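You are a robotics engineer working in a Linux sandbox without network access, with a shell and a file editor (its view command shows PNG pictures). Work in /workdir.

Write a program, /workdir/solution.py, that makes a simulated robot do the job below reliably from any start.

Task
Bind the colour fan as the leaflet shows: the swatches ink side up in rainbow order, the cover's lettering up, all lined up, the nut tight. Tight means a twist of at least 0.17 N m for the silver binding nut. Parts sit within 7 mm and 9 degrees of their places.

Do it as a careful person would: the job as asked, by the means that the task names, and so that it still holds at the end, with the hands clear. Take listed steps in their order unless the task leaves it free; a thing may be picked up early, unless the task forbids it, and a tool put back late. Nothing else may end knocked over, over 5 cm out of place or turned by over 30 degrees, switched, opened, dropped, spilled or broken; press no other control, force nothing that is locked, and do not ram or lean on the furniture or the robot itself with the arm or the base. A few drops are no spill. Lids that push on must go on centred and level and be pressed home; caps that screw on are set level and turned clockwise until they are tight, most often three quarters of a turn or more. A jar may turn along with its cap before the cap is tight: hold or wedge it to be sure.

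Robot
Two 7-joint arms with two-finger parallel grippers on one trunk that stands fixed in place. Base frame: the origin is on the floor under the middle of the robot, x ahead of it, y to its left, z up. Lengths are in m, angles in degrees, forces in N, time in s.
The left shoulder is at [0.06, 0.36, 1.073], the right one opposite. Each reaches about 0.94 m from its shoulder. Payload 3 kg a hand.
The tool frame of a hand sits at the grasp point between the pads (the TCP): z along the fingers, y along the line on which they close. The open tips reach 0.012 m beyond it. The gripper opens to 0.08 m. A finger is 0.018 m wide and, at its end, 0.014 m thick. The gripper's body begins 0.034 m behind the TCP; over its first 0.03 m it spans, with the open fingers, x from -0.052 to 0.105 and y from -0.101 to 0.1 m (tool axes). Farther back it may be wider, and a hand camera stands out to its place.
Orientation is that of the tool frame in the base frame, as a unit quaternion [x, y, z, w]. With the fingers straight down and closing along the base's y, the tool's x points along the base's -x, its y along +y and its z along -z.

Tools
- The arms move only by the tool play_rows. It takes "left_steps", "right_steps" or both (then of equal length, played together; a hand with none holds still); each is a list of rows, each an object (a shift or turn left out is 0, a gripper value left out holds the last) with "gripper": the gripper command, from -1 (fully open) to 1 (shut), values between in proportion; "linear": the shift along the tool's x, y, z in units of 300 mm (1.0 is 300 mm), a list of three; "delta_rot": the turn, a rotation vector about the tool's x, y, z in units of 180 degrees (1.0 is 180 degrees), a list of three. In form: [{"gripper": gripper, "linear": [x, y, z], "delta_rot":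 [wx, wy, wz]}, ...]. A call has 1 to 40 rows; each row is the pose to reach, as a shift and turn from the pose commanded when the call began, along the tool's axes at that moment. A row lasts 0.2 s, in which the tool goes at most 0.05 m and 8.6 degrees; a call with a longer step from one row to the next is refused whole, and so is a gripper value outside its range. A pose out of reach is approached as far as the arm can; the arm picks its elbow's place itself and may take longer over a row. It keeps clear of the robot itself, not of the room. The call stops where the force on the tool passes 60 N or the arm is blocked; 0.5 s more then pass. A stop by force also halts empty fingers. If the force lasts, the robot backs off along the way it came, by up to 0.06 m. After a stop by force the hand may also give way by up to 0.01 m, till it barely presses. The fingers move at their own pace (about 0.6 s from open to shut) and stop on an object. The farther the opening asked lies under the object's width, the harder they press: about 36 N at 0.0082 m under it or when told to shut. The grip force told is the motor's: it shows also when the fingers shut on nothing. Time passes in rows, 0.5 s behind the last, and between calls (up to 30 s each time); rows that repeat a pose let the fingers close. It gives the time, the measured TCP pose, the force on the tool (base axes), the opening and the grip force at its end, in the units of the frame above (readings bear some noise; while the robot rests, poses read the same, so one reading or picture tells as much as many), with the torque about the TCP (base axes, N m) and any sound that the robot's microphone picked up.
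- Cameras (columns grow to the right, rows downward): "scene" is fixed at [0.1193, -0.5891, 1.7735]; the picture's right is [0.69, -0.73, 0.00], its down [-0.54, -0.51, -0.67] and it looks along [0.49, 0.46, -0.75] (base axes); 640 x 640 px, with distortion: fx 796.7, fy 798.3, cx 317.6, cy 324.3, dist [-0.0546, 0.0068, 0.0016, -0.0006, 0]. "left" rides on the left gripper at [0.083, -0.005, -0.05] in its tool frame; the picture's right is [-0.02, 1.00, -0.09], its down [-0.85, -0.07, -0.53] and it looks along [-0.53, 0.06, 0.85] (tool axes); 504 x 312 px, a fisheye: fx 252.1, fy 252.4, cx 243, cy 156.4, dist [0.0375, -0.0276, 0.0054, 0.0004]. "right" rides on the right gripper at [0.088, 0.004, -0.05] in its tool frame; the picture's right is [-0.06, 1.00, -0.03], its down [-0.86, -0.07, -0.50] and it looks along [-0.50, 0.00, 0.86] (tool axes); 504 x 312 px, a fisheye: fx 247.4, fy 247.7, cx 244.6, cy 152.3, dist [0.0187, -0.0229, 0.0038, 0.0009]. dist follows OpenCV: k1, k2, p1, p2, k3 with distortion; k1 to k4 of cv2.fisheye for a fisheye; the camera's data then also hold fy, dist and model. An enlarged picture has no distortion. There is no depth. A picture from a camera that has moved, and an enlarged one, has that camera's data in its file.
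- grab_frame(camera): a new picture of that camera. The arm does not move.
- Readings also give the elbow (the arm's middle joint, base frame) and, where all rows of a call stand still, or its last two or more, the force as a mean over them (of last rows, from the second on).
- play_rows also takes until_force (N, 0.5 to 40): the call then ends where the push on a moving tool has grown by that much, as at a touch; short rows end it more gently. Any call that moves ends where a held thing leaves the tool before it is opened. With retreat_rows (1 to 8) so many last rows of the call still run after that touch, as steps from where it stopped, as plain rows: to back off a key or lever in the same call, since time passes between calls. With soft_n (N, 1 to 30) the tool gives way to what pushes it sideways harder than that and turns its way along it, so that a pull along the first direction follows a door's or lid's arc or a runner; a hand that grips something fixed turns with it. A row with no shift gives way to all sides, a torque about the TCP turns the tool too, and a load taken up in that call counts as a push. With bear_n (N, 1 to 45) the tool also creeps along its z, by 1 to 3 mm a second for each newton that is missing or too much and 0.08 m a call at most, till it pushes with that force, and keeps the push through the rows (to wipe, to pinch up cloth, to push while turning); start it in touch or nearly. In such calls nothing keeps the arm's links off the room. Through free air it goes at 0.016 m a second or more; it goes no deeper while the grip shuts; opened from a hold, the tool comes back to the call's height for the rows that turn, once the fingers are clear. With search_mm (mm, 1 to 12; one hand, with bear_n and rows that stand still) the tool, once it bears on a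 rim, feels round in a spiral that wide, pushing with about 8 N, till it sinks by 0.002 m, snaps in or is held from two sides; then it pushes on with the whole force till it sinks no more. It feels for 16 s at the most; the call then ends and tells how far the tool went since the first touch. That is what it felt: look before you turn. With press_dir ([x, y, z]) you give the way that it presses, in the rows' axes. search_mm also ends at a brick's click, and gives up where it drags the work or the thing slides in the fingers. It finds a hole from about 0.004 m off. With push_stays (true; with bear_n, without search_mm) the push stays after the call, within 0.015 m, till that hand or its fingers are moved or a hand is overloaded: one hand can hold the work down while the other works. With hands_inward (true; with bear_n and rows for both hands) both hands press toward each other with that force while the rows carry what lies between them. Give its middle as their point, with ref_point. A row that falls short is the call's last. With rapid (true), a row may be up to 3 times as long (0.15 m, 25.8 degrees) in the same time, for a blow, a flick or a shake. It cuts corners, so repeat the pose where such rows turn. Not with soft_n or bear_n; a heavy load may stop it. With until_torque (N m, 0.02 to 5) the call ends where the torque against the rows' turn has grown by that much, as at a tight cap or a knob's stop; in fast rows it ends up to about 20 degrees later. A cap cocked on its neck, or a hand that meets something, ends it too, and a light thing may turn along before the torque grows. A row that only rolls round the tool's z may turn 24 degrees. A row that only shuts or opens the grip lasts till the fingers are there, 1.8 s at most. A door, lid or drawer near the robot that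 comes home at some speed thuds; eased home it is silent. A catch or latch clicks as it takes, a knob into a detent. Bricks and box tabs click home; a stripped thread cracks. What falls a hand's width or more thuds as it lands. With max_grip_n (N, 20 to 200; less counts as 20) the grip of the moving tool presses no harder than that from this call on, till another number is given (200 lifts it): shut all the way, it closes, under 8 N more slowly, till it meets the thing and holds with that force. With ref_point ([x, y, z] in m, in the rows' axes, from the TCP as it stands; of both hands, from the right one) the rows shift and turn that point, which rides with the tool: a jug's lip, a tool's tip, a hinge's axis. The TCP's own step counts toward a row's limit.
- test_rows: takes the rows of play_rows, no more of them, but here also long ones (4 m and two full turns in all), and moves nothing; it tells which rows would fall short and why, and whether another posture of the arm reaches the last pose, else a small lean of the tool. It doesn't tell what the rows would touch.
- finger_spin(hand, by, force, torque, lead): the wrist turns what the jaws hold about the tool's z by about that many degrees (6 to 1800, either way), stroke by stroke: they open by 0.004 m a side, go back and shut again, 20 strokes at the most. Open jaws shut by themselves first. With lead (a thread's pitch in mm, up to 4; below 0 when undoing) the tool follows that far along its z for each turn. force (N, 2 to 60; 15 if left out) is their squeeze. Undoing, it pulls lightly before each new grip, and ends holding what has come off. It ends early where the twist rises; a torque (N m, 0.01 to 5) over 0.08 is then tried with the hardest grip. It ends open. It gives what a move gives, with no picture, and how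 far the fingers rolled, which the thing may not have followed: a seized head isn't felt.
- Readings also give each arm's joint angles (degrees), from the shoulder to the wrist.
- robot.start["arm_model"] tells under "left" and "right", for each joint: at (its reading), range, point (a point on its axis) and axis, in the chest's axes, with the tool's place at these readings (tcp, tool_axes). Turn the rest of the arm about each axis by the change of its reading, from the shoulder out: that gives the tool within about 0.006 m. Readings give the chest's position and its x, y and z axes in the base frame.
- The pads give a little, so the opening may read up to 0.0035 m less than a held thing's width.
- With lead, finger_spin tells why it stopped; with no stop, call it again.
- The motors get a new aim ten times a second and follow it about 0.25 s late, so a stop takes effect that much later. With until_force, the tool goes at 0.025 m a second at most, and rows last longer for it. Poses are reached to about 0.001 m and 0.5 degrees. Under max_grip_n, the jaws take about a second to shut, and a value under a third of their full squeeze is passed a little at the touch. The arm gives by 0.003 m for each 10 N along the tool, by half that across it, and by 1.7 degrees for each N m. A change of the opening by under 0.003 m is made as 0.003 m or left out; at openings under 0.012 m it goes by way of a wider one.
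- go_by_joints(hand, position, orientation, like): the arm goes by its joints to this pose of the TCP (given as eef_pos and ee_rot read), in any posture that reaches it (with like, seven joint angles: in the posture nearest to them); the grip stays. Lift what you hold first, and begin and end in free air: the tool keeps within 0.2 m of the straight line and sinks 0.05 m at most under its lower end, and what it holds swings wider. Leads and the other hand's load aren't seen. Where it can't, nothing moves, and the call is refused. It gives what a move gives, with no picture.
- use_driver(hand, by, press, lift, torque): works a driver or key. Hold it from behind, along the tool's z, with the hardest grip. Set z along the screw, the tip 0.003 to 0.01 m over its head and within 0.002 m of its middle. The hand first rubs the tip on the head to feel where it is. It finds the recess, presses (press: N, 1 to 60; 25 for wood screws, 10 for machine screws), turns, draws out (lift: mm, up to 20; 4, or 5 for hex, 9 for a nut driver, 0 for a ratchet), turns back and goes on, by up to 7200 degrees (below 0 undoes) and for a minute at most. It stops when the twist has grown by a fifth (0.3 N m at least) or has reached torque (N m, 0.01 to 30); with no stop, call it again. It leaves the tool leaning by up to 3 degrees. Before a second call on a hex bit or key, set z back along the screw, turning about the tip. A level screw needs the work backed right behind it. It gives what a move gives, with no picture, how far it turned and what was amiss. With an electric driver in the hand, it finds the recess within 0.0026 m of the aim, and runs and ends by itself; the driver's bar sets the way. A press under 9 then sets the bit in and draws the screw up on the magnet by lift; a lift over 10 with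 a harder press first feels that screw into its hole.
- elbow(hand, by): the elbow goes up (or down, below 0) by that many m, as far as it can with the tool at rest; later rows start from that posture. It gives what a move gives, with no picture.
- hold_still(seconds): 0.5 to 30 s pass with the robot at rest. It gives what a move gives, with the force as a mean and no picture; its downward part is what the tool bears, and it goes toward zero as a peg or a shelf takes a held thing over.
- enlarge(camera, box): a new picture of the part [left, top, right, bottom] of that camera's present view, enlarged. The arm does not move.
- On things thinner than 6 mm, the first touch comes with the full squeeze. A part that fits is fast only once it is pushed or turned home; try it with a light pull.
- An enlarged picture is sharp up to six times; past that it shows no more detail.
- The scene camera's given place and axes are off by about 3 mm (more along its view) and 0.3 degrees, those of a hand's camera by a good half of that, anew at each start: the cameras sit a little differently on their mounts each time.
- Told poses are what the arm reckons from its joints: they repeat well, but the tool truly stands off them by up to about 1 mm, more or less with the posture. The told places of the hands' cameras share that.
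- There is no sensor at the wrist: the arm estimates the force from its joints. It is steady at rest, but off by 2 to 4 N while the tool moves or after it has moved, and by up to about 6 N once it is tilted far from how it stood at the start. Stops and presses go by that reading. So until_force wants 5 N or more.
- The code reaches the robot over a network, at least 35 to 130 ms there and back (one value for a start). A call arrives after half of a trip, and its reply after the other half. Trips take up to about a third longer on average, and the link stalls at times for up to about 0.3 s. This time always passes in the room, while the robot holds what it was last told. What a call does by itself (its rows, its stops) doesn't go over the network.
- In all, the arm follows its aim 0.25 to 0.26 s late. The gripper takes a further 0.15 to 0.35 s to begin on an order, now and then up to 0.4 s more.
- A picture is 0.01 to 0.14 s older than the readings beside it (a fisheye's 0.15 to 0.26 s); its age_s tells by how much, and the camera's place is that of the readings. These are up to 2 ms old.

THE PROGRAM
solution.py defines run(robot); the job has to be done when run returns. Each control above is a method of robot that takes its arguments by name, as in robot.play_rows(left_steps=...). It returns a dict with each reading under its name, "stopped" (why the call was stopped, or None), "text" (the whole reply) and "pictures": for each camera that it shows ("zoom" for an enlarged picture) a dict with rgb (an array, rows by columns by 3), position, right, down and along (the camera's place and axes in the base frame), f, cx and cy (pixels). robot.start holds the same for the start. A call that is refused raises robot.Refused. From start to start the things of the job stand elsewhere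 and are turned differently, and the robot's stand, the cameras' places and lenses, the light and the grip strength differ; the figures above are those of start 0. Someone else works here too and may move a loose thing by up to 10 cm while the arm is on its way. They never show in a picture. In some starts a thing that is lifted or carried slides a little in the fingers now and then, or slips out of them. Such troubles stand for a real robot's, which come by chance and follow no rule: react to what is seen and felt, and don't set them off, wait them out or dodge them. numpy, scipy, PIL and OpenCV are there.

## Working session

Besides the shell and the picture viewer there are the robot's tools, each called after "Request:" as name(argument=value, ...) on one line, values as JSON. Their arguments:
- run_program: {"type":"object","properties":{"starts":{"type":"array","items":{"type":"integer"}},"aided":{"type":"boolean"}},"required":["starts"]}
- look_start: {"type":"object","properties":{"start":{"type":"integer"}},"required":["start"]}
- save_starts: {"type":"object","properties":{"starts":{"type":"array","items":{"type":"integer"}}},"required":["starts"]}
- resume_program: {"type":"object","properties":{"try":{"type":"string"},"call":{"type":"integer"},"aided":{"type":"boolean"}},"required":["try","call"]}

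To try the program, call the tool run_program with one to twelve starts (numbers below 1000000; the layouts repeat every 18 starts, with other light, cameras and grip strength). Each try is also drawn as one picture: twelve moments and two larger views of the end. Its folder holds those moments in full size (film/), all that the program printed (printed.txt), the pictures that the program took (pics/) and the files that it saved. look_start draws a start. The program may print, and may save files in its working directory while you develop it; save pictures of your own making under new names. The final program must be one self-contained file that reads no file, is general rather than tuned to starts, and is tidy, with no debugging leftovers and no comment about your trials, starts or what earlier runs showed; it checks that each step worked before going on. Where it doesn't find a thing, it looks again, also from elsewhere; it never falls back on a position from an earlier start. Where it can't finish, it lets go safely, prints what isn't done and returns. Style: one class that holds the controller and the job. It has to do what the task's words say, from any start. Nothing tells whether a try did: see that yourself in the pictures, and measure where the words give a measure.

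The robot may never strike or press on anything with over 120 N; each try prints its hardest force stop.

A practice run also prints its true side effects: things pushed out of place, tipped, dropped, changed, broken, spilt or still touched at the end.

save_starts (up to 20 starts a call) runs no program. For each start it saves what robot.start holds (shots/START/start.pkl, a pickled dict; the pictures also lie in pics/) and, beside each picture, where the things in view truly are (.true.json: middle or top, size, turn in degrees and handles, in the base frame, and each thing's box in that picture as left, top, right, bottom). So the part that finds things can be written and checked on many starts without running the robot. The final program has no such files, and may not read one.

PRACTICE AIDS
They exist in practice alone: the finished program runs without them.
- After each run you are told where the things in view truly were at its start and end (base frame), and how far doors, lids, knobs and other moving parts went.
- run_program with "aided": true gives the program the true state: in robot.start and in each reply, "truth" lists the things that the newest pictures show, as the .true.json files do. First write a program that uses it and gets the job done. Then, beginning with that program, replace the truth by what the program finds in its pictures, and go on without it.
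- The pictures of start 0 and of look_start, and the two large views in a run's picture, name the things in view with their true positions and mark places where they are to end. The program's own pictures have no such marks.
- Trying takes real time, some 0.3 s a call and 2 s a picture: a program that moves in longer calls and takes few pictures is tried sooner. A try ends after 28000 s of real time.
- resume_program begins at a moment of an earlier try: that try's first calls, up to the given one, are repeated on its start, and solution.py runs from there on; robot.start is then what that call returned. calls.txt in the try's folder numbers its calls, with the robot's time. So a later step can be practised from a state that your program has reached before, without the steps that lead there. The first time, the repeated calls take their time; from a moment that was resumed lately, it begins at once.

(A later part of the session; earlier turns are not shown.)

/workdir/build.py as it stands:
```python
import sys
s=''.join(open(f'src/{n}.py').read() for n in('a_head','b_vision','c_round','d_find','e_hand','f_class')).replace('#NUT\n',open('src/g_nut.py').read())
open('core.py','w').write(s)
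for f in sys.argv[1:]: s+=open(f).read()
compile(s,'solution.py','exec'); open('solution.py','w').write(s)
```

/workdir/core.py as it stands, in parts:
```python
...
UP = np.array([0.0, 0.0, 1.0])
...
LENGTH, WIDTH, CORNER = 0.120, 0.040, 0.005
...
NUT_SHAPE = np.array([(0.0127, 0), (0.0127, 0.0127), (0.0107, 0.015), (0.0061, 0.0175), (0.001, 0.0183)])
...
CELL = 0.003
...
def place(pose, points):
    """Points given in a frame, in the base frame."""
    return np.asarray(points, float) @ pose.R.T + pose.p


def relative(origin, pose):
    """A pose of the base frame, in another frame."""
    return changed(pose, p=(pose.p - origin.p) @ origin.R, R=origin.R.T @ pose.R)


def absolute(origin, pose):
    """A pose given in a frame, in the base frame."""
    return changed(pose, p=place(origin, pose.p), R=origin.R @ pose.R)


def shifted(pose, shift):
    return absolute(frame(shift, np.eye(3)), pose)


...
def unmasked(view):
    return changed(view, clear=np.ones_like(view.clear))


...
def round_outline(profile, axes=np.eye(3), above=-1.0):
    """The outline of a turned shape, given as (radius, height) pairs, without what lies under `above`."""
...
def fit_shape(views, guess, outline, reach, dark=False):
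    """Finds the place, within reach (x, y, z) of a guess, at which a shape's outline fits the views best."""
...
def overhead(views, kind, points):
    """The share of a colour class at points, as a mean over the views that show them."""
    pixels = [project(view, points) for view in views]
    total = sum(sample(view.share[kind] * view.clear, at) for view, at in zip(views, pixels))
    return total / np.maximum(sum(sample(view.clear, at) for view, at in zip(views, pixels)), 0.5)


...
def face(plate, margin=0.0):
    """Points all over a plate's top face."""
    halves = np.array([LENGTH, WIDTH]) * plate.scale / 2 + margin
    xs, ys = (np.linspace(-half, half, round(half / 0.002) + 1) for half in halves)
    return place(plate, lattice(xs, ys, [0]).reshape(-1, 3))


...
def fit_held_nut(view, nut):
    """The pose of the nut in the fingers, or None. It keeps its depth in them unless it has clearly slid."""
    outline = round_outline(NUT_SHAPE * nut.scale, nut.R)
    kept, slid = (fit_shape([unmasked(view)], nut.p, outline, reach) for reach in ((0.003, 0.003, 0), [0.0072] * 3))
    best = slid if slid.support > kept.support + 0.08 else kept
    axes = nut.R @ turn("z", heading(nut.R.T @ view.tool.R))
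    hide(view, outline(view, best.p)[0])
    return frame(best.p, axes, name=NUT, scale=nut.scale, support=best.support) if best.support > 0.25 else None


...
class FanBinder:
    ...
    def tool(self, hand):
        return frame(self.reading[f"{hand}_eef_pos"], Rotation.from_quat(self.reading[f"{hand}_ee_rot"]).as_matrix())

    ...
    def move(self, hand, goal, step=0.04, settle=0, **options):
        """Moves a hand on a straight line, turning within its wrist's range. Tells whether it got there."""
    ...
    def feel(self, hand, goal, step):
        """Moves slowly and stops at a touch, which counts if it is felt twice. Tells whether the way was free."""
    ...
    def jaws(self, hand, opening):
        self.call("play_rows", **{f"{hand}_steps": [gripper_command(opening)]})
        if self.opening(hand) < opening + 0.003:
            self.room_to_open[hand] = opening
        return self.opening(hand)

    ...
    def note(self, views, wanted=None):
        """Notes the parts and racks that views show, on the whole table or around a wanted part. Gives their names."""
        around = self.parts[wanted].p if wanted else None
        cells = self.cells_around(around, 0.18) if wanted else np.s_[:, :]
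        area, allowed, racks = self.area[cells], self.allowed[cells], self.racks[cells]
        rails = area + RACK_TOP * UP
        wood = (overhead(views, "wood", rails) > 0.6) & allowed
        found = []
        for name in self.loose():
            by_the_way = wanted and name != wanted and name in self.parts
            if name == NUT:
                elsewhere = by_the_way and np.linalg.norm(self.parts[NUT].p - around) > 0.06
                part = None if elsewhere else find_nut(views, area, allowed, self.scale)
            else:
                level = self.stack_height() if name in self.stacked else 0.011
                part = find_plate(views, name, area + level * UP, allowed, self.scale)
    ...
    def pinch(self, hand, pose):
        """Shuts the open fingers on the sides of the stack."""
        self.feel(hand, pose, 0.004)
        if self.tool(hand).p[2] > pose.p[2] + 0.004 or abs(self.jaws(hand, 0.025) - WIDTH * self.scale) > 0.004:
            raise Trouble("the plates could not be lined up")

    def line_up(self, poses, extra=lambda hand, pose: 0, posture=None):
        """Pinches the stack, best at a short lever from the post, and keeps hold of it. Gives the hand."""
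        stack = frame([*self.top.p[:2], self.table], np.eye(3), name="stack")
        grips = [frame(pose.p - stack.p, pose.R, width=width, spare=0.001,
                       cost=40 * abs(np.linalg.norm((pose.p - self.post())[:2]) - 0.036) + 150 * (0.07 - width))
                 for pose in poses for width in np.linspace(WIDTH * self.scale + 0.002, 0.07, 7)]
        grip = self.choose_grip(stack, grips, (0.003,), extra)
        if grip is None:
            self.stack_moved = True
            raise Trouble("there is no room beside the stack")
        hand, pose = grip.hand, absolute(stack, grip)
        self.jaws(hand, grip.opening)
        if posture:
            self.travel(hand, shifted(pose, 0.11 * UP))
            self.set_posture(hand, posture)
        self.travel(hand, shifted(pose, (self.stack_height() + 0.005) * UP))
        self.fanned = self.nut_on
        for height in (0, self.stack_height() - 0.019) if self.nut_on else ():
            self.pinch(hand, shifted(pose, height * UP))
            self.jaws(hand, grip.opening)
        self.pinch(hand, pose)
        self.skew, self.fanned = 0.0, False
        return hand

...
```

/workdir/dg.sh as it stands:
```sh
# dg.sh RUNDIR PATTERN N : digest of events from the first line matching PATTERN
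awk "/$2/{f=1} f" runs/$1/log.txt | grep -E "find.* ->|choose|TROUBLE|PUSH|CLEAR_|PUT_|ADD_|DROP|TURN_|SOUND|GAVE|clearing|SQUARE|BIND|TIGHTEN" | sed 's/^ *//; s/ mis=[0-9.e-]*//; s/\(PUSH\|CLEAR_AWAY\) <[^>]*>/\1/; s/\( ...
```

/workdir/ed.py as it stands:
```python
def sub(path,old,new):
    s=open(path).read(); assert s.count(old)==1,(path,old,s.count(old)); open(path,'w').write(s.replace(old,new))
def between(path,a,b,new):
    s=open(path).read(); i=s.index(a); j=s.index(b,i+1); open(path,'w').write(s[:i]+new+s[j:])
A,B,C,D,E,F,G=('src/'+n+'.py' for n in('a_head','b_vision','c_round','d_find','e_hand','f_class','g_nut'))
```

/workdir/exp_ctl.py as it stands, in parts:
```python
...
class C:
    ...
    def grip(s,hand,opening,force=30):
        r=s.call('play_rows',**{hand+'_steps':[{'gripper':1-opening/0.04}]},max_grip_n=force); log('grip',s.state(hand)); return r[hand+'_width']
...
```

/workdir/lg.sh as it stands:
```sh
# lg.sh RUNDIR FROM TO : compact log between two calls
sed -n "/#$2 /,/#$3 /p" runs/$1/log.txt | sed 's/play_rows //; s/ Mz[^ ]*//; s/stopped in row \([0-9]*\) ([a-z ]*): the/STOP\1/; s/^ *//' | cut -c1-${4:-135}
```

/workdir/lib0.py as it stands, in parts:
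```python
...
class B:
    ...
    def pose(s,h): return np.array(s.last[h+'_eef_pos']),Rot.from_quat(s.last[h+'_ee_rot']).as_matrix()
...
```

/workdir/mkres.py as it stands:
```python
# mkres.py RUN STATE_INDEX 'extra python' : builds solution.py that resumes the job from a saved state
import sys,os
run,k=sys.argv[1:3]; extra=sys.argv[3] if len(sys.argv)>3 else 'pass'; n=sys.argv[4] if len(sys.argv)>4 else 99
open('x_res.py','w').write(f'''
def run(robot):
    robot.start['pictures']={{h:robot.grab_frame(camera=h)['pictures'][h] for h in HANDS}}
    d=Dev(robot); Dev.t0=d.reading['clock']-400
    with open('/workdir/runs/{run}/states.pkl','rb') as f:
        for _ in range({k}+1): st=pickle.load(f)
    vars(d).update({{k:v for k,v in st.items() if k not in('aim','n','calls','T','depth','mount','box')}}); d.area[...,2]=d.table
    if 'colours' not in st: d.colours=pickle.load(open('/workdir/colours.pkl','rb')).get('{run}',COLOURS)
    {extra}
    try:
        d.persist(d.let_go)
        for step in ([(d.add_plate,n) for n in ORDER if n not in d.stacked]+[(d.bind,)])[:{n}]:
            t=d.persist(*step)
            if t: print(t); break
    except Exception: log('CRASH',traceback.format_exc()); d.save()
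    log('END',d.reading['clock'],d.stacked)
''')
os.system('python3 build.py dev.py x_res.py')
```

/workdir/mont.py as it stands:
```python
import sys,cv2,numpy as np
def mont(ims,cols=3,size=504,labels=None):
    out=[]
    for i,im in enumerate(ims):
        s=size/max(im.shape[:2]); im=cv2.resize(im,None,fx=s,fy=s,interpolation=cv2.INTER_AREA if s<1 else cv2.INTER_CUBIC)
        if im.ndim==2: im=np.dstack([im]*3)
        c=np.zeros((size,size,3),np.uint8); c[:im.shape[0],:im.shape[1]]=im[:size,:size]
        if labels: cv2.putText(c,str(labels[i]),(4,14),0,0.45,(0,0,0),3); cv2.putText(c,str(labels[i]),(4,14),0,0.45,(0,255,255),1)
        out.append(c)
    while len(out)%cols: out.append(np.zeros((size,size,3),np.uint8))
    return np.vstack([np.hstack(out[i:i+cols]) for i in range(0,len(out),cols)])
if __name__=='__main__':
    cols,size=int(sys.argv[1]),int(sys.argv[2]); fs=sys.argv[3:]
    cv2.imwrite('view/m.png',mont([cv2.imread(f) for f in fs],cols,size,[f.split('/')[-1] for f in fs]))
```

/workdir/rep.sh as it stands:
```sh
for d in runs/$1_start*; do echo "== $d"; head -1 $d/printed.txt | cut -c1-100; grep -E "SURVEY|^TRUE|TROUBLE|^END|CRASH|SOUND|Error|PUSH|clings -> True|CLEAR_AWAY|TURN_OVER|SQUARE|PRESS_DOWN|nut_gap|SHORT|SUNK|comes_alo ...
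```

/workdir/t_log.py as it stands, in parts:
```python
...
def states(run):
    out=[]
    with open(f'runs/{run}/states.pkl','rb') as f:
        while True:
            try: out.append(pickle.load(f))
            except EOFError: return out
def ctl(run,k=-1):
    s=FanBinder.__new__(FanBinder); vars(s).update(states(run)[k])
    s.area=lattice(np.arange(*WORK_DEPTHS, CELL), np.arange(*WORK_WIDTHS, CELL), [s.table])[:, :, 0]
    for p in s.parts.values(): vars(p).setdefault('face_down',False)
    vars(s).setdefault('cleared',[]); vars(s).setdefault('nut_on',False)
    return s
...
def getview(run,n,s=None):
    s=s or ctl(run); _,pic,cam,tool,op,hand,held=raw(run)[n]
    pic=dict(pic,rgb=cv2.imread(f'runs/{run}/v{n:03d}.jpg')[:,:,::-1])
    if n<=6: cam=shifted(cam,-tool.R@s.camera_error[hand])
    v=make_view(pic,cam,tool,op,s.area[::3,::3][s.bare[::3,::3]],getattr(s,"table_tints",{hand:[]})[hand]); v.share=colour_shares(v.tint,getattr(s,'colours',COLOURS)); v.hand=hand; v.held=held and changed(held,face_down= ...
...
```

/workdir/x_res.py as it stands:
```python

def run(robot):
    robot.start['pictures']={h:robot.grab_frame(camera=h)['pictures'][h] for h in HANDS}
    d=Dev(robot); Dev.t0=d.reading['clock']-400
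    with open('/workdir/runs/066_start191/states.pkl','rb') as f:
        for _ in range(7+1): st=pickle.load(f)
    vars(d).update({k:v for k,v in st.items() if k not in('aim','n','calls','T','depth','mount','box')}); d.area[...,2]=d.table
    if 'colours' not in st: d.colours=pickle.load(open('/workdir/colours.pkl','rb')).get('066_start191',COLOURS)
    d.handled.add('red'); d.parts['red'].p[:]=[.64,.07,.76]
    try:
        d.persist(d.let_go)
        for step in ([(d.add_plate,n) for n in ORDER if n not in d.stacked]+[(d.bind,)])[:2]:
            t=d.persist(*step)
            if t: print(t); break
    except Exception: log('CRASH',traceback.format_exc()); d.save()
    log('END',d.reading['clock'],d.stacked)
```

Request:
run_program(starts=[189,195,197,198,199,200,201,202,203,204,205,206], aided=false)

```text
start 189: the program ran to its end; ended at 842 s after 626 calls; force stops 0; side effects: none; picture: runs/068_start189/film.png
truly, at the start (base frame, m): fan back cover middle [0.684, 0.27, 0.772], turned -75.0 degrees; purple swatch middle [0.828, 0.167, 0.764], turned 2.0 degrees; blue swatch middle [0.825, 0.312, 0.764], turned 1.0 degrees; teal swatch middle [0.829, 0.105, 0.764], turned 1.0 degrees; green swatch middle [0.778, -0.246, 0.764], turned -1.0 degrees; yellow swatch middle [0.813, 0.224, 0.764], turned -5.0 degrees; orange swatch middle [0.787, -0.385, 0.759], turned 0.0 degrees; red swatch middle [0.803, -0.296, 0.764], turned -3.0 degrees; fan front cover middle [0.785, -0.177, 0.763], turned 1.0 degrees; silver binding nut middle [0.724, 0.059, 0.758], turned -61.0 degrees; drying rack middle [0.839, -0.31, 0.755], turned -71.0 degrees
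truly, at the end (base frame, m): fan back cover middle [0.638, 0.08, 0.772], turned 71.0 degrees; purple swatch middle [0.638, 0.079, 0.76], turned 71.0 degrees; blue swatch middle [0.638, 0.079, 0.763], turned 71.0 degrees; teal swatch middle [0.638, 0.079, 0.766], turned 71.0 degrees; green swatch middle [0.638, 0.079, 0.769], turned 70.0 degrees; yellow swatch middle [0.639, 0.08, 0.772], turned 71.0 degrees; orange swatch middle [0.639, 0.08, 0.775], turned 71.0 degrees; red swatch middle [0.639, 0.08, 0.778], turned 71.0 degrees; fan front cover middle [0.639, 0.08, 0.782], turned 71.0 degrees; silver binding nut middle [0.623, 0.036, 0.793], turned -122.0 degrees

start 195: the program ran to its end; ended at 932 s after 624 calls; force stops 0; side effects: sf rack right is still touched; picture: runs/068_start195/film.png
truly, at the start (base frame, m): fan back cover middle [0.682, 0.282, 0.765], turned -84.0 degrees; purple swatch middle [0.791, -0.034, 0.756], turned -3.0 degrees; blue swatch middle [0.82, 0.395, 0.756], turned 7.0 degrees; teal swatch middle [0.84, 0.197, 0.75], turned 17.0 degrees; green swatch middle [0.788, -0.104, 0.756], turned -3.0 degrees; yellow swatch middle [0.824, 0.314, 0.756], turned 6.0 degrees; orange swatch middle [0.784, -0.173, 0.756], turned -3.0 degrees; red swatch middle [0.837, 0.257, 0.753], turned 6.0 degrees; fan front cover middle [0.795, 0.035, 0.756], turned -3.0 degrees; silver binding nut middle [0.874, 0.102, 0.751], turned -68.0 degrees; drying rack middle [0.769, -0.076, 0.748], turned -84.0 degrees; drying rack middle [0.845, 0.336, 0.748], turned -55.0 degrees
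truly, at the end (base frame, m): fan back cover middle [0.676, 0.05, 0.765], turned -77.0 degrees; purple swatch middle [0.675, 0.051, 0.752], turned -78.0 degrees; blue swatch middle [0.673, 0.05, 0.755], turned -80.0 degrees; teal swatch middle [0.673, 0.051, 0.758], turned -80.0 degrees; green swatch middle [0.673, 0.051, 0.761], turned -80.0 degrees; yellow swatch middle [0.674, 0.05, 0.765], turned -80.0 degrees; orange swatch middle [0.673, 0.05, 0.768], turned -80.0 degrees; red swatch middle [0.675, 0.051, 0.771], turned -78.0 degrees; fan front cover middle [0.675, 0.051, 0.775], turned -78.0 degrees; silver binding nut middle [0.665, 0.096, 0.793], turned 36.0 degrees; drying rack middle [0.774, -0.074, 0.748], turned -84.0 degrees; drying rack middle [0.847, 0.336, 0.748], turned -55.0 degrees; colour fan leaflet middle [1.095, 0.188, 0.866], turned -80.0 degrees

start 197: the program ran to its end; ended at 882 s after 589 calls; force stops 0; side effects: none; picture: runs/068_start197/film.png
truly, at the start (base frame, m): fan back cover middle [0.732, -0.067, 0.767], turned -99.0 degrees; purple swatch middle [0.836, -0.27, 0.762], turned 10.0 degrees; blue swatch middle [0.829, -0.411, 0.762], turned -171.0 degrees; teal swatch middle [0.829, 0.143, 0.762], turned -166.0 degrees; green swatch middle [0.822, 0.217, 0.762], turned -178.0 degrees; yellow swatch middle [0.834, -0.344, 0.762], turned -170.0 degrees; orange swatch middle [0.821, 0.287, 0.762], turned 20.0 degrees; red swatch middle [0.848, -0.19, 0.762], turned 2.0 degrees; fan front cover middle [0.839, 0.063, 0.763], turned -173.0 degrees; silver binding nut middle [0.674, -0.292, 0.754], turned -125.0 degrees; drying rack middle [0.841, -0.303, 0.754], turned -92.0 degrees; drying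 rack middle [0.834, 0.179, 0.754], turned -85.0 degrees
truly, at the end (base frame, m): fan back cover middle [0.698, 0.002, 0.767], turned -77.0 degrees; purple swatch middle [0.698, 0.001, 0.756], turned -77.0 degrees; blue swatch middle [0.698, 0.002, 0.758], turned -77.0 degrees; teal swatch middle [0.698, 0.001, 0.761], turned -77.0 degrees; green swatch middle [0.698, 0.001, 0.764], turned -77.0 degrees; yellow swatch middle [0.698, 0.001, 0.767], turned -77.0 degrees; orange swatch middle [0.698, 0.001, 0.769], turned -77.0 degrees; red swatch middle [0.698, 0.001, 0.772], turned -77.0 degrees; fan front cover middle [0.697, 0.001, 0.775], turned -78.0 degrees; silver binding nut middle [0.689, 0.042, 0.785], turned 0.0 degrees

start 198: the program ran to its end; ended at 780 s after 564 calls; force stops 0; side effects: none; picture: runs/068_start198/film.png
truly, at the start (base frame, m): fan back cover middle [0.602, -0.249, 0.761], turned 33.0 degrees; purple swatch middle [0.76, -0.17, 0.753], turned -4.0 degrees; blue swatch middle [0.731, -0.387, 0.753], turned 177.0 degrees; teal swatch middle [0.747, -0.247, 0.753], turned 177.0 degrees; green swatch middle [0.751, 0.374, 0.753], turned -164.0 degrees; yellow swatch middle [0.74, 0.298, 0.753], turned -3.0 degrees; orange swatch middle [0.734, 0.154, 0.753], turned -11.0 degrees; red swatch middle [0.737, -0.312, 0.753], turned 170.0 degrees; fan front cover middle [0.739, 0.225, 0.753], turned -1.0 degrees; silver binding nut middle [0.721, 0.056, 0.747], turned -83.0 degrees; drying rack middle [0.749, -0.28, 0.744], turned -96.0 degrees; drying rack middle [0.747, 0.262, 0.744], turned -94.0 degrees
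truly, at the end (base frame, m): fan back cover middle [0.604, -0.132, 0.761], turned -71.0 degrees; purple swatch middle [0.604, -0.133, 0.748], turned -71.0 degrees; blue swatch middle [0.604, -0.133, 0.751], turned -71.0 degrees; teal swatch middle [0.604, -0.133, 0.754], turned -71.0 degrees; green swatch middle [0.604, -0.133, 0.758], turned -70.0 degrees; yellow swatch middle [0.604, -0.133, 0.761], turned -70.0 degrees; orange swatch middle [0.604, -0.133, 0.764], turned -71.0 degrees; red swatch middle [0.604, -0.132, 0.767], turned -71.0 degrees; fan front cover middle [0.604, -0.132, 0.77], turned -70.0 degrees; silver binding nut middle [0.589, -0.09, 0.781], turned 65.0 degrees

start 199: the program ran to its end; ended at 791 s after 655 calls; force stops 0; side effects: none; picture: runs/068_start199/film.png
truly, at the start (base frame, m): fan back cover middle [0.598, -0.114, 0.754], turned -64.0 degrees; purple swatch middle [0.715, -0.125, 0.746], turned -21.0 degrees; blue swatch middle [0.596, 0.393, 0.746], turned 19.0 degrees; teal swatch middle [0.663, 0.199, 0.733], turned 18.0 degrees; green swatch middle [0.731, -0.189, 0.746], turned -1.0 degrees; yellow swatch middle [0.618, 0.33, 0.746], turned 19.0 degrees; orange swatch middle [0.729, -0.256, 0.746], turned -1.0 degrees; red swatch middle [0.641, 0.267, 0.746], turned 20.0 degrees; fan front cover middle [0.732, -0.041, 0.747], turned -13.0 degrees; silver binding nut middle [0.611, -0.322, 0.74], turned -1.0 degrees; drying rack middle [0.602, 0.349, 0.738], turned -89.0 degrees; drying rack middle [0.716, -0.137, 0.738], turned -103.0 degrees
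truly, at the end (base frame, m): fan back cover middle [0.584, -0.113, 0.754], turned -80.0 degrees; purple swatch middle [0.584, -0.113, 0.742], turned -79.0 degrees; blue swatch middle [0.584, -0.113, 0.745], turned -79.0 degrees; teal swatch middle [0.584, -0.114, 0.748], turned -79.0 degrees; green swatch middle [0.584, -0.113, 0.751], turned -79.0 degrees; yellow swatch middle [0.584, -0.114, 0.754], turned -79.0 degrees; orange swatch middle [0.584, -0.114, 0.756], turned -79.0 degrees; red swatch middle [0.583, -0.114, 0.759], turned -80.0 degrees; fan front cover middle [0.583, -0.113, 0.763], turned -80.0 degrees; silver binding nut middle [0.577, -0.071, 0.774], turned -105.0 degrees; drying rack middle [0.602, 0.351, 0.738], turned -89.0 degrees

start 200: the program ran to its end; ended at 824 s after 594 calls; force stops 0; side effects: none; picture: runs/068_start200/film.png
truly, at the start (base frame, m): fan back cover middle [0.808, -0.011, 0.767], turned -63.0 degrees; purple swatch middle [0.777, -0.389, 0.76], turned 23.0 degrees; blue swatch middle [0.763, -0.323, 0.76], turned -173.0 degrees; teal swatch middle [0.817, 0.273, 0.76], turned 11.0 degrees; green swatch middle [0.728, -0.181, 0.76], turned -175.0 degrees; yellow swatch middle [0.827, 0.135, 0.76], turned -179.0 degrees; orange swatch middle [0.741, -0.257, 0.76], turned 14.0 degrees; red swatch middle [0.818, 0.349, 0.76], turned 175.0 degrees; fan front cover middle [0.823, 0.205, 0.761], turned -167.0 degrees; silver binding nut middle [0.705, -0.019, 0.753], turned -38.0 degrees; drying rack middle [0.754, -0.288, 0.752], turned -76.0 degrees; drying rack middle [0.826, 0.241, 0.752], turned -85.0 degrees
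truly, at the end (base frame, m): fan back cover middle [0.667, 0.034, 0.767], turned 70.0 degrees; purple swatch middle [0.667, 0.034, 0.755], turned 71.0 degrees; blue swatch middle [0.667, 0.034, 0.758], turned 71.0 degrees; teal swatch middle [0.667, 0.034, 0.761], turned 70.0 degrees; green swatch middle [0.667, 0.034, 0.764], turned 70.0 degrees; yellow swatch middle [0.667, 0.034, 0.767], turned 70.0 degrees; orange swatch middle [0.667, 0.034, 0.769], turned 71.0 degrees; red swatch middle [0.668, 0.033, 0.772], turned 71.0 degrees; fan front cover middle [0.667, 0.034, 0.776], turned 71.0 degrees; silver binding nut middle [0.653, -0.007, 0.786], turned -31.0 degrees

start 201: the program ran to its end; ended at 765 s after 532 calls; force stops 0; side effects: none; picture: runs/068_start201/film.png
truly, at the start (base frame, m): fan back cover middle [0.865, 0.008, 0.761], turned 69.0 degrees; purple swatch middle [0.73, 0.226, 0.756], turned -176.0 degrees; blue swatch middle [0.737, 0.155, 0.756], turned 18.0 degrees; teal swatch middle [0.742, 0.073, 0.756], turned -139.0 degrees; green swatch middle [0.724, 0.298, 0.756], turned -1.0 degrees; yellow swatch middle [0.664, -0.179, 0.756], turned -171.0 degrees; orange swatch middle [0.694, -0.398, 0.756], turned -173.0 degrees; red swatch middle [0.687, -0.323, 0.756], turned -2.0 degrees; fan front cover middle [0.681, -0.25, 0.757], turned -178.0 degrees; silver binding nut middle [0.739, -0.049, 0.748], turned -25.0 degrees; drying rack middle [0.686, -0.288, 0.748], turned -82.0 degrees; drying rack middle [0.74, 0.189, 0.748], turned -86.0 degrees
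truly, at the end (base frame, m): fan back cover middle [0.661, 0.004, 0.761], turned -69.0 degrees; purple swatch middle [0.66, 0.004, 0.75], turned -69.0 degrees; blue swatch middle [0.661, 0.003, 0.752], turned -69.0 degrees; teal swatch middle [0.661, 0.003, 0.755], turned -69.0 degrees; green swatch middle [0.661, 0.003, 0.758], turned -69.0 degrees; yellow swatch middle [0.661, 0.003, 0.761], turned -69.0 degrees; orange swatch middle [0.661, 0.003, 0.764], turned -69.0 degrees; red swatch middle [0.66, 0.004, 0.766], turned -69.0 degrees; fan front cover middle [0.661, 0.004, 0.77], turned -68.0 degrees; silver binding nut middle [0.646, 0.042, 0.78], turned -114.0 degrees; drying rack middle [0.686, -0.288, 0.748], turned -82.0 degrees

start 202: the program ran to its end; ended at 903 s after 641 calls; force stops 0; side effects: none; picture: runs/068_start202/film.png
truly, at the start (base frame, m): fan back cover middle [0.625, 0.208, 0.766], turned -126.0 degrees; purple swatch middle [0.787, -0.162, 0.759], turned -21.0 degrees; blue swatch middle [0.821, 0.35, 0.756], turned -14.0 degrees; teal swatch middle [0.771, 0.159, 0.744], turned -13.0 degrees; green swatch middle [0.788, -0.221, 0.759], turned -11.0 degrees; yellow swatch middle [0.805, 0.287, 0.759], turned -14.0 degrees; orange swatch middle [0.775, -0.286, 0.753], turned -8.0 degrees; red swatch middle [0.789, 0.224, 0.759], turned -14.0 degrees; fan front cover middle [0.813, -0.094, 0.759], turned -11.0 degrees; silver binding nut middle [0.698, 0.08, 0.752], turned -172.0 degrees; drying rack middle [0.782, -0.146, 0.75], turned -98.0 degrees; drying rack middle [0.775, 0.319, 0.75], turned -92.0 degrees
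truly, at the end (base frame, m): fan back cover middle [0.592, 0.134, 0.766], turned 71.0 degrees; purple swatch middle [0.592, 0.134, 0.753], turned 71.0 degrees; blue swatch middle [0.592, 0.134, 0.756], turned 71.0 degrees; teal swatch middle [0.592, 0.135, 0.759], turned 71.0 degrees; green swatch middle [0.592, 0.134, 0.762], turned 71.0 degrees; yellow swatch middle [0.592, 0.134, 0.765], turned 72.0 degrees; orange swatch middle [0.592, 0.134, 0.769], turned 72.0 degrees; red swatch middle [0.592, 0.134, 0.772], turned 72.0 degrees; fan front cover middle [0.593, 0.133, 0.775], turned 71.0 degrees; silver binding nut middle [0.577, 0.091, 0.787], turned 113.0 degrees

start 203: the program ran to its end; ended at 748 s after 515 calls; force stops 0; side effects: none; picture: runs/068_start203/film.png
truly, at the start (base frame, m): fan back cover middle [0.602, -0.078, 0.757], turned -84.0 degrees; purple swatch middle [0.698, 0.205, 0.75], turned -3.0 degrees; blue swatch middle [0.628, -0.308, 0.75], turned -3.0 degrees; teal swatch middle [0.7, 0.132, 0.75], turned 5.0 degrees; green swatch middle [0.696, 0.275, 0.75], turned -5.0 degrees; yellow swatch middle [0.634, -0.238, 0.75], turned -9.0 degrees; orange swatch middle [0.625, -0.379, 0.75], turned 13.0 degrees; red swatch middle [0.703, 0.07, 0.75], turned 10.0 degrees; fan front cover middle [0.625, -0.45, 0.75], turned 5.0 degrees; silver binding nut middle [0.812, -0.331, 0.743], turned 121.0 degrees; drying rack middle [0.704, 0.172, 0.741], turned -88.0 degrees; drying rack middle [0.635, -0.345, 0.741], turned -93.0 degrees
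truly, at the end (base frame, m): fan back cover middle [0.603, -0.072, 0.757], turned -83.0 degrees; purple swatch middle [0.603, -0.073, 0.744], turned -83.0 degrees; blue swatch middle [0.603, -0.073, 0.747], turned -83.0 degrees; teal swatch middle [0.603, -0.073, 0.75], turned -83.0 degrees; green swatch middle [0.603, -0.073, 0.753], turned -83.0 degrees; yellow swatch middle [0.603, -0.073, 0.756], turned -83.0 degrees; orange swatch middle [0.603, -0.073, 0.759], turned -83.0 degrees; red swatch middle [0.604, -0.072, 0.762], turned -82.0 degrees; fan front cover middle [0.603, -0.072, 0.766], turned -82.0 degrees; silver binding nut middle [0.598, -0.028, 0.777], turned 83.0 degrees; drying rack middle [0.635, -0.345, 0.741], turned -93.0 degrees

start 204: the program ran to its end; ended at 764 s after 537 calls; force stops 0; side effects: none; picture: runs/068_start204/film.png
truly, at the start (base frame, m): fan back cover middle [0.72, -0.151, 0.758], turned -36.0 degrees; purple swatch middle [0.679, -0.307, 0.752], turned -22.0 degrees; blue swatch middle [0.774, 0.216, 0.747], turned 12.0 degrees; teal swatch middle [0.826, 0.031, 0.752], turned 18.0 degrees; green swatch middle [0.655, -0.367, 0.752], turned -22.0 degrees; yellow swatch middle [0.788, 0.152, 0.752], turned 12.0 degrees; orange swatch middle [0.63, -0.428, 0.752], turned -22.0 degrees; red swatch middle [0.802, 0.088, 0.752], turned 12.0 degrees; fan front cover middle [0.704, -0.242, 0.745], turned -22.0 degrees; silver binding nut middle [0.793, -0.339, 0.744], turned -82.0 degrees; drying rack middle [0.784, 0.11, 0.742], turned -50.0 degrees; drying rack middle [0.661, -0.383, 0.742], turned -112.0 degrees
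truly, at the end (base frame, m): fan back cover middle [0.64, -0.08, 0.758], turned -72.0 degrees; purple swatch middle [0.64, -0.079, 0.746], turned -72.0 degrees; blue swatch middle [0.64, -0.079, 0.749], turned -72.0 degrees; teal swatch middle [0.64, -0.079, 0.752], turned -72.0 degrees; green swatch middle [0.64, -0.079, 0.755], turned -72.0 degrees; yellow swatch middle [0.64, -0.079, 0.758], turned -72.0 degrees; orange swatch middle [0.64, -0.079, 0.761], turned -72.0 degrees; red swatch middle [0.639, -0.079, 0.764], turned -72.0 degrees; fan front cover middle [0.639, -0.08, 0.767], turned -73.0 degrees; silver binding nut middle [0.627, -0.037, 0.778], turned -26.0 degrees; drying rack middle [0.661, -0.383, 0.742], turned -112.0 degrees

start 205: the program ran to its end; ended at 929 s after 640 calls; force stops 0; side effects: none; picture: runs/068_start205/film.png
truly, at the start (base frame, m): fan back cover middle [0.766, 0.079, 0.756], turned 83.0 degrees; purple swatch middle [0.698, -0.171, 0.747], turned 15.0 degrees; blue swatch middle [0.685, 0.293, 0.741], turned -13.0 degrees; teal swatch middle [0.643, 0.098, 0.747], turned -12.0 degrees; green swatch middle [0.715, -0.236, 0.747], turned 15.0 degrees; yellow swatch middle [0.67, 0.228, 0.745], turned -13.0 degrees; orange swatch middle [0.716, -0.289, 0.747], turned 8.0 degrees; red swatch middle [0.657, 0.163, 0.747], turned -12.0 degrees; fan front cover middle [0.671, -0.113, 0.748], turned 13.0 degrees; silver binding nut middle [0.844, -0.067, 0.741], turned -168.0 degrees; drying rack middle [0.635, 0.184, 0.739], turned -70.0 degrees; drying rack middle [0.687, -0.204, 0.739], turned -63.0 degrees; colour fan leaflet middle [0.987, 0.052, 0.857], turned -92.0 degrees
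truly, at the end (base frame, m): fan back cover middle [0.576, -0.008, 0.755], turned 72.0 degrees; purple swatch middle [0.576, -0.009, 0.743], turned 72.0 degrees; blue swatch middle [0.576, -0.008, 0.746], turned 72.0 degrees; teal swatch middle [0.576, -0.009, 0.749], turned 72.0 degrees; green swatch middle [0.576, -0.009, 0.752], turned 72.0 degrees; yellow swatch middle [0.576, -0.009, 0.755], turned 72.0 degrees; orange swatch middle [0.575, -0.008, 0.758], turned 73.0 degrees; red swatch middle [0.575, -0.009, 0.762], turned 73.0 degrees; fan front cover middle [0.576, -0.008, 0.765], turned 72.0 degrees; silver binding nut middle [0.562, -0.053, 0.777], turned 60.0 degrees

start 206: the program ran to its end; ended at 805 s after 578 calls; force stops 0; side effects: none; picture: runs/068_start206/film.png
truly, at the start (base frame, m): fan back cover middle [0.635, 0.196, 0.76], turned -35.0 degrees; purple swatch middle [0.802, 0.298, 0.755], turned 168.0 degrees; blue swatch middle [0.763, 0.153, 0.755], turned 157.0 degrees; teal swatch middle [0.825, 0.369, 0.755], turned 165.0 degrees; green swatch middle [0.83, -0.269, 0.755], turned -168.0 degrees; yellow swatch middle [0.783, -0.042, 0.755], turned -171.0 degrees; orange swatch middle [0.815, -0.196, 0.755], turned 16.0 degrees; red swatch middle [0.779, 0.218, 0.755], turned -11.0 degrees; fan front cover middle [0.803, -0.123, 0.755], turned 172.0 degrees; silver binding nut middle [0.64, -0.315, 0.747], turned 98.0 degrees; drying rack middle [0.797, 0.258, 0.746], turned -106.0 degrees; drying rack middle [0.813, -0.156, 0.746], turned -79.0 degrees
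truly, at the end (base frame, m): fan back cover middle [0.63, 0.091, 0.76], turned 68.0 degrees; purple swatch middle [0.63, 0.092, 0.748], turned 68.0 degrees; blue swatch middle [0.63, 0.091, 0.751], turned 68.0 degrees; teal swatch middle [0.63, 0.092, 0.754], turned 68.0 degrees; green swatch middle [0.63, 0.092, 0.757], turned 68.0 degrees; yellow swatch middle [0.63, 0.091, 0.759], turned 68.0 degrees; orange swatch middle [0.63, 0.091, 0.762], turned 68.0 degrees; red swatch middle [0.63, 0.091, 0.765], turned 68.0 degrees; fan front cover middle [0.629, 0.091, 0.768], turned 69.0 degrees; silver binding nut middle [0.614, 0.052, 0.779], turned 141.0 degrees
```

```bash
cd /workdir; bash rep.sh 068 14 | sed 's/SURVEY [^|]*|//; s/PUSH <\([a-z ]*\)[^|]*|/PUSH \1|/g'; bash dg.sh 068_start195 BIND 40
```

```text
== runs/068_start189
SAVED 341 red 1.046|PUSH front cover|TROUBLE take the nut is not where it was # 389 v 101|SUNK [4.6]|nut_gap -> -5.875e-05 v118 |END 842.2 2147 30 front cover| putdowns 4 sights 9
== runs/068_start195
TROUBLE take the back cover slipped out of the fingers # 36 v 8|TROUBLE thread the yellow slipped out of the fingers # 273 v 70|SAVED 397 red 1.074|TROUBLE check_load the front cover does not lie in the hand as it should # 409 v 107|TROUBLE thread the front cover slipped out of the fingers # 433 v 112|TROUBLE check_load the nut does not lie in the hand as it should # 507 v 133|SUNK [5.6]|TROUBLE grip_sides the plates could not be lined up # 564 v 146|TROUBLE grip_sides the plates could not be lined up # 576 v 148|TROUBLE grip_sides the plates could not be lined up # 588 v 150|TROUBLE grip_sides the plates could not be lined up # 600 v 152|TROUBLE grip_sides the plates could not be lined up # 612 v 154|TROUBLE grip_sides the plates could not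 be lined up # 624 v 156| putdowns 6 sights 12
== runs/068_start197
TROUBLE take the back cover slipped out of the fingers # 35 v 8|TROUBLE find the right arm was held up # 36 v 8|SAVED 324 red 0.926|TROUBLE thread the front cover slipped out of the fingers # 363 v 93|fan_comes_along -> True v116 |SUNK [3.9]|nut_gap -> 0.0008 v120 |END 882.0 1985 31 front cover| putdowns 4 sights 9
== runs/068_start198
TROUBLE thread the red slipped out of the fingers # 273 v 76|SAVED 331 red 1.034|clings -> True v101 |clings -> True v102 |clings -> True v103 |SUNK [4.3]|nut_gap -> -0.0003 v120 |END 780.0 1913 26 front cover| putdowns 2 sights 9
== runs/068_start199
clings -> True v64 |SAVED 314 red 0.999|TROUBLE take the nut is not where it was # 354 v 98|SUNK [3.2]|nut_gap -> 0.0002 v111 |END 790.8 2440 24 front cover| putdowns 1 sights 9
== runs/068_start200
SAVED 298 red 0.991|clings -> True v89 |fan_comes_along -> True v103 |SUNK [1.4]|nut_gap -> -0.0001 v107 |END 823.5 2400 25 front cover| putdowns 1 sights 9
== runs/068_start201
TROUBLE check_load the green does not lie in the hand as it should # 159 v 41|SAVED 301 red 0.929|SUNK [3.4]|nut_gap -> 0.0005 v104 |END 764.9 1991 25 front cover| putdowns 2 sights 9
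== runs/068_start202
PUSH orange|TROUBLE thread the stack is not where it was # 294 v 80|SAVED 378 red 1.041|fan_comes_along -> False v127 |SUNK [4.1]|nut_gap -> 0.0003 v138 |END 902.7 2096 32 front cover| putdowns 3 sights 11
== runs/068_start203
TROUBLE thread the orange slipped out of the fingers # 216 v 61|SAVED 251 red 1.021|clings -> True v81 |TROUBLE seat the nut slipped out of the fingers # 311 v 87|TURN_OVER right|SUNK [5.0]|nut_gap -> -0.0001 v106 |END 748.0 1689 33 front cover| putdowns 1 sights 9
== runs/068_start204
SAVED 302 red 1.025|PUSH front cover|SUNK [2.4]|nut_gap -> 0.0005 v105 |END 763.9 2012 25 front cover| putdowns 2 sights 9
== runs/068_start205
PUSH green|TROUBLE thread the orange slipped out of the fingers # 291 v 72|SAVED 381 red 1.064|TROUBLE take the front cover slipped out of the fingers # 395 v 99|SUNK [3.7]|nut_gap -> 0.0005 v130 |END 929.0 1908 37 front cover| putdowns 5 sights 9
== runs/068_start206
SAVED 289 red 0.946|SUNK [3.8]|nut_gap -> 0.0008 v105 |END 805.4 2620 26 front cover| putdowns 1 sights 10
BIND
find -> <front cover[674 49 776] h102 t0 sup=0.969> v124 
find -> <nut[874 101 741] h0 t0 sup=0.336> v125 
choose_grip -> <[-1 0 13] h-15 t36 cos=8 ope=0.0428 left> v125 
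PUT_DOWN left
choose_spot -> <nut[784 126 741] h-15 t0.0> v127 
find_dropped_nut -> <nut[785 126 741] h0 t0 sup=0.36> v131 
choose_grip -> <[0 0 14] h-120 t0 cos=1.12 ope=0.0428 left> v131 
TROUBLE check_load the nut does not lie in the hand as it should # 507 v 133
PUT_DOWN left
choose_spot -> <nut[739 198 741] h-0 t0.0> v133 
BIND
find -> <front cover[674 49 776] h102 t0 sup=0.977> v134 
find_dropped_nut -> <nut[739 197 741] h0 t0 sup=0.331> v138 
choose_grip -> <[0 0 14] h0 t0 cos=0.818 ope=0.0428 left> v138 
find -> <front cover[675 51 776] h101 t0 sup=0.909> v145 
find -> <front cover[675 51 776] h101 t0 sup=0.908> v146 
choose_spot -> <front cover[694 144 776] h96 t0.0> v146 
choose_grip -> <[9 -38 15] h-77 t14 cos=3.69 ope=0.076 right> v146 
TROUBLE grip_sides the plates could not be lined up # 564 v 146
BIND
find -> <front cover[675 51 776] h101 t0 sup=0.894> v147 
find -> <front cover[675 51 776] h101 t0 sup=0.901> v148 
choose_spot -> <front cover[694 144 776] h96 t0.0> v148 
choose_grip -> <[10 -38 15] h-76 t14 cos=3.72 ope=0.076 right> v148 
TROUBLE grip_sides the plates could not be lined up # 576 v 148
BIND
find -> <front cover[675 51 776] h101 t0 sup=0.886> v149 
find -> <front cover[675 51 776] h101 t0 sup=0.906> v150 
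choose_spot -> <front cover[694 144 776] h96 t0.0> v150 
choose_grip -> <[3 -9 15] h-76 t14 cos=2.93 ope=0.076 right> v150 
TROUBLE grip_sides the plates could not be lined up # 588 v 150
BIND
find -> <front cover[675 51 776] h101 t0 sup=0.906> v151 
find -> <front cover[675 51 776] h101 t0 sup=0.909> v152 
choose_spot -> <front cover[694 144 776] h96 t0.0> v152 
choose_grip -> <[3 -9 15] h-76 t14 cos=2.93 ope=0.076 right> v152 
TROUBLE grip_sides the plates could not be lined up # 600 v 152
BIND
find -> <front cover[675 51 776] h101 t0 sup=0.915> v153 
```

```bash
cd /workdir; bash lg.sh 068_start195 554 590 170 | head -50; python3 mont.py 3 450 runs/068_start195/v{133,146,152}.jpg
```

```text
#554 left [664.8 95.2 832.0] y-77.7 t0.1 F[-1.4, -0.1, -1.0] w0.0356 g0.1 J17 @780.7 
#555 left [674.6 48.8 871.5] y-27.4 t0.3 F[-1.5, 0.8, -1.6] w0.0356 g0.1 J9 @783.2 
find -> <front cover[675.4 51.0 776.8] h101.7 t0.0 sup=0.909 mis=0.00621> v145 
nut_is_on -> True v145 
PLACE_STACK
#557 left [675.2 50.7 871.3] y-26.9 t0.3 F[-1.2, 0.5, -1.5] w0.0356 g0.0 J9 @784.6 
find -> <front cover[675.6 51.1 776.8] h101.8 t0.0 sup=0.908 mis=0.0061> v146 
choose_spot -> <front cover[694.0 144.0 776.8] h96.0 t0.0> v146 
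GRIP_SIDES 1 .
choose_grip -> <[9.7 -38.8 15.9] h-77.2 t14.0 cos=3.69 ope=0.076 right> v146 
#559 right [419.4 -550.2 961.4] y-0.0 t0.3 F[-0.7, 0.9, 0.0] w0.0762 g0.1 J-0 @786.4 
#560 left [422.1 549.7 960.6] y-0.3 t0.1 F[-0.6, -0.1, 0.5] w0.0356 g0.0 J-14 @790.7 
#561 right [684.5 12.8 831.6] y102.8 t13.8 F[-1.2, 0.2, 0.3] w0.0762 g0.1 J24 @794.6 
#562 right [685.4 12.3 798.0] y102.9 t14.0 F[-2.0, 0.7, 1.0] w0.0762 g0.0 J23 @796.2 
#563 right [686.6 12.1 768.2] y102.9 t14.0 F[-1.0, -0.3, 2.0] w0.0762 g0.5 J22 @798.9 STOP10 force on the tool changed by as much as was asked; the commanded pose now lie
#564 right [686.1 12.4 768.0] y102.7 t14.0 F[-0.2, 0.2, 1.4] w0.0762 g0.1 J22 @800.0 STOP2 force on the tool changed by as much as was asked; the commanded pose now lies 
TROUBLE grip_sides the plates could not be lined up # 564 v 146
#565 right [686.7 12.5 831.3] y102.6 t13.9 F[0.3, -0.7, -1.4] w0.0762 g0.0 J24 @801.4 
BIND
#566 right [422.4 -550.1 963.2] y0.3 t0.2 F[-2.1, -0.3, 2.1] w0.0762 g0.1 J-1 @805.9 
#567 left [674.9 51.0 869.9] y-26.6 t0.3 F[-0.7, -0.6, -1.1] w0.0356 g0.0 J9 @810.6 
find -> <front cover[675.4 51.3 776.8] h101.8 t0.0 sup=0.894 mis=0.00736> v147 
nut_is_on -> True v147 
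PLACE_STACK
#569 left [674.7 51.1 869.8] y-26.6 t0.3 F[-0.6, -0.3, -0.8] w0.0356 g0.2 J9 @812.0 
find -> <front cover[675.2 51.3 776.8] h101.8 t0.0 sup=0.901 mis=0.008> v148 
choose_spot -> <front cover[694.0 144.0 776.8] h96.0 t0.0> v148 
GRIP_SIDES 1.5 .
choose_grip -> <[10.4 -38.7 15.9] h-76.7 t14.0 cos=3.72 ope=0.076 right> v148 
#571 right [421.7 -550.7 963.3] y0.3 t0.2 F[-1.8, -1.0, 2.2] w0.0762 g0.0 J-1 @814.1 
#572 left [420.7 551.3 960.1] y-0.2 t0.3 F[-1.0, 0.3, -0.5] w0.0356 g0.1 J-14 @817.8 
#573 right [686.6 11.9 831.7] y103.2 t14.0 F[-1.1, -0.6, 0.2] w0.0762 g0.1 J23 @821.6 
#574 right [686.1 10.9 797.2] y103.0 t14.0 F[-1.2, 0.0, -0.3] w0.0762 g0.0 J22 @823.1 
#575 right [686.4 12.0 768.3] y103.0 t14.0 F[-1.1, -0.4, 1.1] w0.0762 g0.0 J22 @825.7 STOP10 force on the tool changed by as much as was asked; the commanded pose now lie
#576 right [687.1 12.3 768.3] y103.1 t14.0 F[-0.5, -1.4, 1.3] w0.0762 g0.0 J22 @826.8 STOP3 force on the tool changed by as much as was asked; the commanded pose now lies
TROUBLE grip_sides the plates could not be lined up # 576 v 148
#577 right [686.6 11.0 831.2] y103.0 t14.0 F[-0.8, -0.7, 2.0] w0.0762 g0.1 J23 @828.1 
BIND
#578 right [420.3 -551.5 960.3] y0.3 t0.2 F[-1.0, 0.0, 0.4] w0.0762 g0.1 J-2 @832.1 
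#579 left [673.7 50.3 869.6] y-27.0 t0.1 F[-1.1, 0.8, -1.3] w0.0356 g0.1 J10 @836.0 
find -> <front cover[675.8 51.3 776.8] h101.8 t0.0 sup=0.886 mis=0.00503> v149 
nut_is_on -> True v149 
PLACE_STACK
#581 left [674.8 51.3 869.9] y-26.9 t0.1 F[-1.4, 0.3, -1.2] w0.0356 g0.1 J10 @837.4 
find -> <front cover[675.8 51.1 776.8] h101.8 t0.0 sup=0.906 mis=0.00551> v150 
choose_spot -> <front cover[694.0 144.0 776.8] h96.0 t0.0> v150 
GRIP_SIDES 1.5 .
choose_grip -> <[3.5 -9.5 15.9] h-76.7 t14.0 cos=2.93 ope=0.076 right> v150 
#583 right [421.0 -552.0 959.9] y0.5 t0.1 F[-0.5, -1.1, 0.7] w0.0762 g0.0 J-2 @838.8 
#584 left [420.5 550.2 961.1] y-0.3 t0.2 F[-1.7, 0.5, -1.2] w0.0356 g0.0 J-13 @843.1 
```

View /workdir/view/m.png

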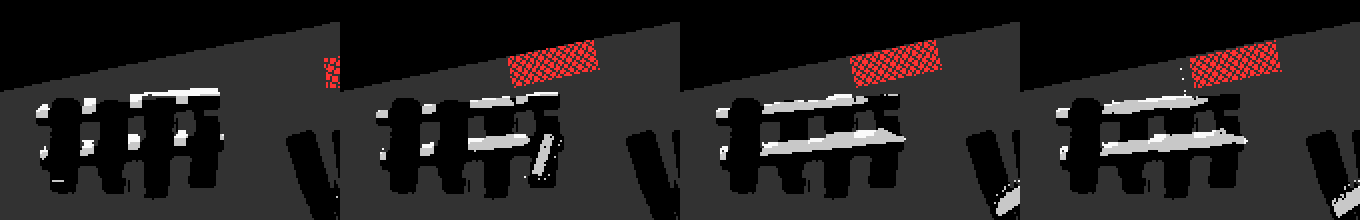

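```bash
cd /workdir && cat > e5.py <<'E'
from ed import *
sub(F,'''        wood = (overhead(views, "wood", rails) > 0.6) & allowed
''','''        # A known rail may be hidden or in shadow, so it is kept until the table shows in its place.
        wood = (overhead(views, "wood", rails) > 0.6) & allowed | racks & (overhead(views, "table", rails) < 0.2)
''')
sub(G,'''        """Shuts the open fingers on the sides of the stack."""
        self.feel(hand, pose, 0.004)
''','''        """Shuts the open fingers on the sides of the stack, drawing them in if they land on something beside it."""
        if not self.feel(hand, pose, 0.004) and self.tool(hand).p[2] > pose.p[2] + 0.004:
            self.move(hand, shifted(self.aim[hand], 0.002 * UP))
            self.jaws(hand, WIDTH * self.scale + 0.005)
            self.feel(hand, pose, 0.004)
''')
sub(G,'''            self.pinch(hand, shifted(pose, height * UP))
            self.jaws(hand, grip.opening)
''','''            self.pinch(hand, shifted(pose, height * UP))
            self.jaws(hand, self.room_to_open[hand])
''')
E
cat > t_i.py <<'E'
from t_log import *
run='068_start195'; S=states(run); print([(len(x['stacked']),x['calls']) for x in S])
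ims=[]
for k in (0,5,9,-1):
    s=ctl(run,k); im=cv2.cvtColor(np.uint8(s.racks)*200+np.uint8(s.bare)*50,cv2.COLOR_GRAY2BGR)
    for p in np.round((face(s.top)-s.area[0,0])[:,:2]/CELL).astype(int): im[p[0],p[1],2]=255
    ims.append(cv2.resize(im[40:150,150:320],None,fx=2,fy=2,interpolation=0))
cv2.imwrite('view/m.png',np.hstack(ims))
for n in (127,133,140,141):
    v=getview(run,n,s)
    if v.held:
        nut=absolute(v.tool,v.held); o=round_outline(NUT_SHAPE*nut.scale,nut.R)
        for reach in ((0.003, 0.003, 0), [0.0072] * 3):
            f=fit_shape([unmasked(v)],nut.p,o,reach); print(n,round(f.support,2),(relative(v.tool,f).p*1e3).round(1))
E
python3 t_i.py; grep -h "check_load.*<nut" runs/06[68]*/log.txt | sed 's/.*sup=\([0-9.]*\).*/\1/' | sort -n | awk '{a[NR]=$1} END{print NR,a[1],a[3],a[10],a[int(NR/2)]}'
```

```text
[(1, 24), (1, 55), (2, 87), (3, 154), (4, 188), (5, 234), (6, 328), (7, 361), (8, 397), (9, 468), (9, 624)]
127 0.27 [-8.1  0.7 13.4]
127 0.29 [-15.5  -0.6  16.7]
133 0.23 [-1.4 -1.  14.6]
133 0.29 [-9.6 -0.3 18.4]
140 0.55 [-0.3 -0.  14.4]
140 0.55 [ 0.1  0.1 14.1]
141 0.38 [-0.1 -0.1 14.4]
141 0.4 [-0.9  0.  15. ]
146 0.257 0.285 0.356 0.421
```

View /workdir/view/m.png

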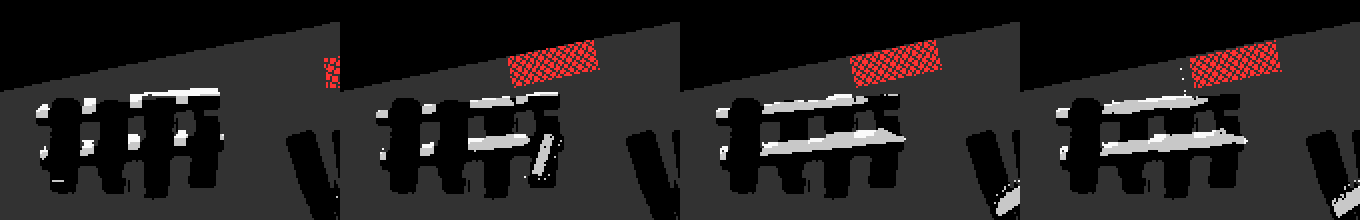

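```bash
cd /workdir && python3 e5.py && python3 - <<'E'
from ed import *
sub(D,'support=best.support) if best.support > 0.25 else None','support=best.support) if best.support > 0.2 else None')
E
python3 mkres.py 068_start195 9 "d.handled.add(NUT)"
```

```text
(no output)
```

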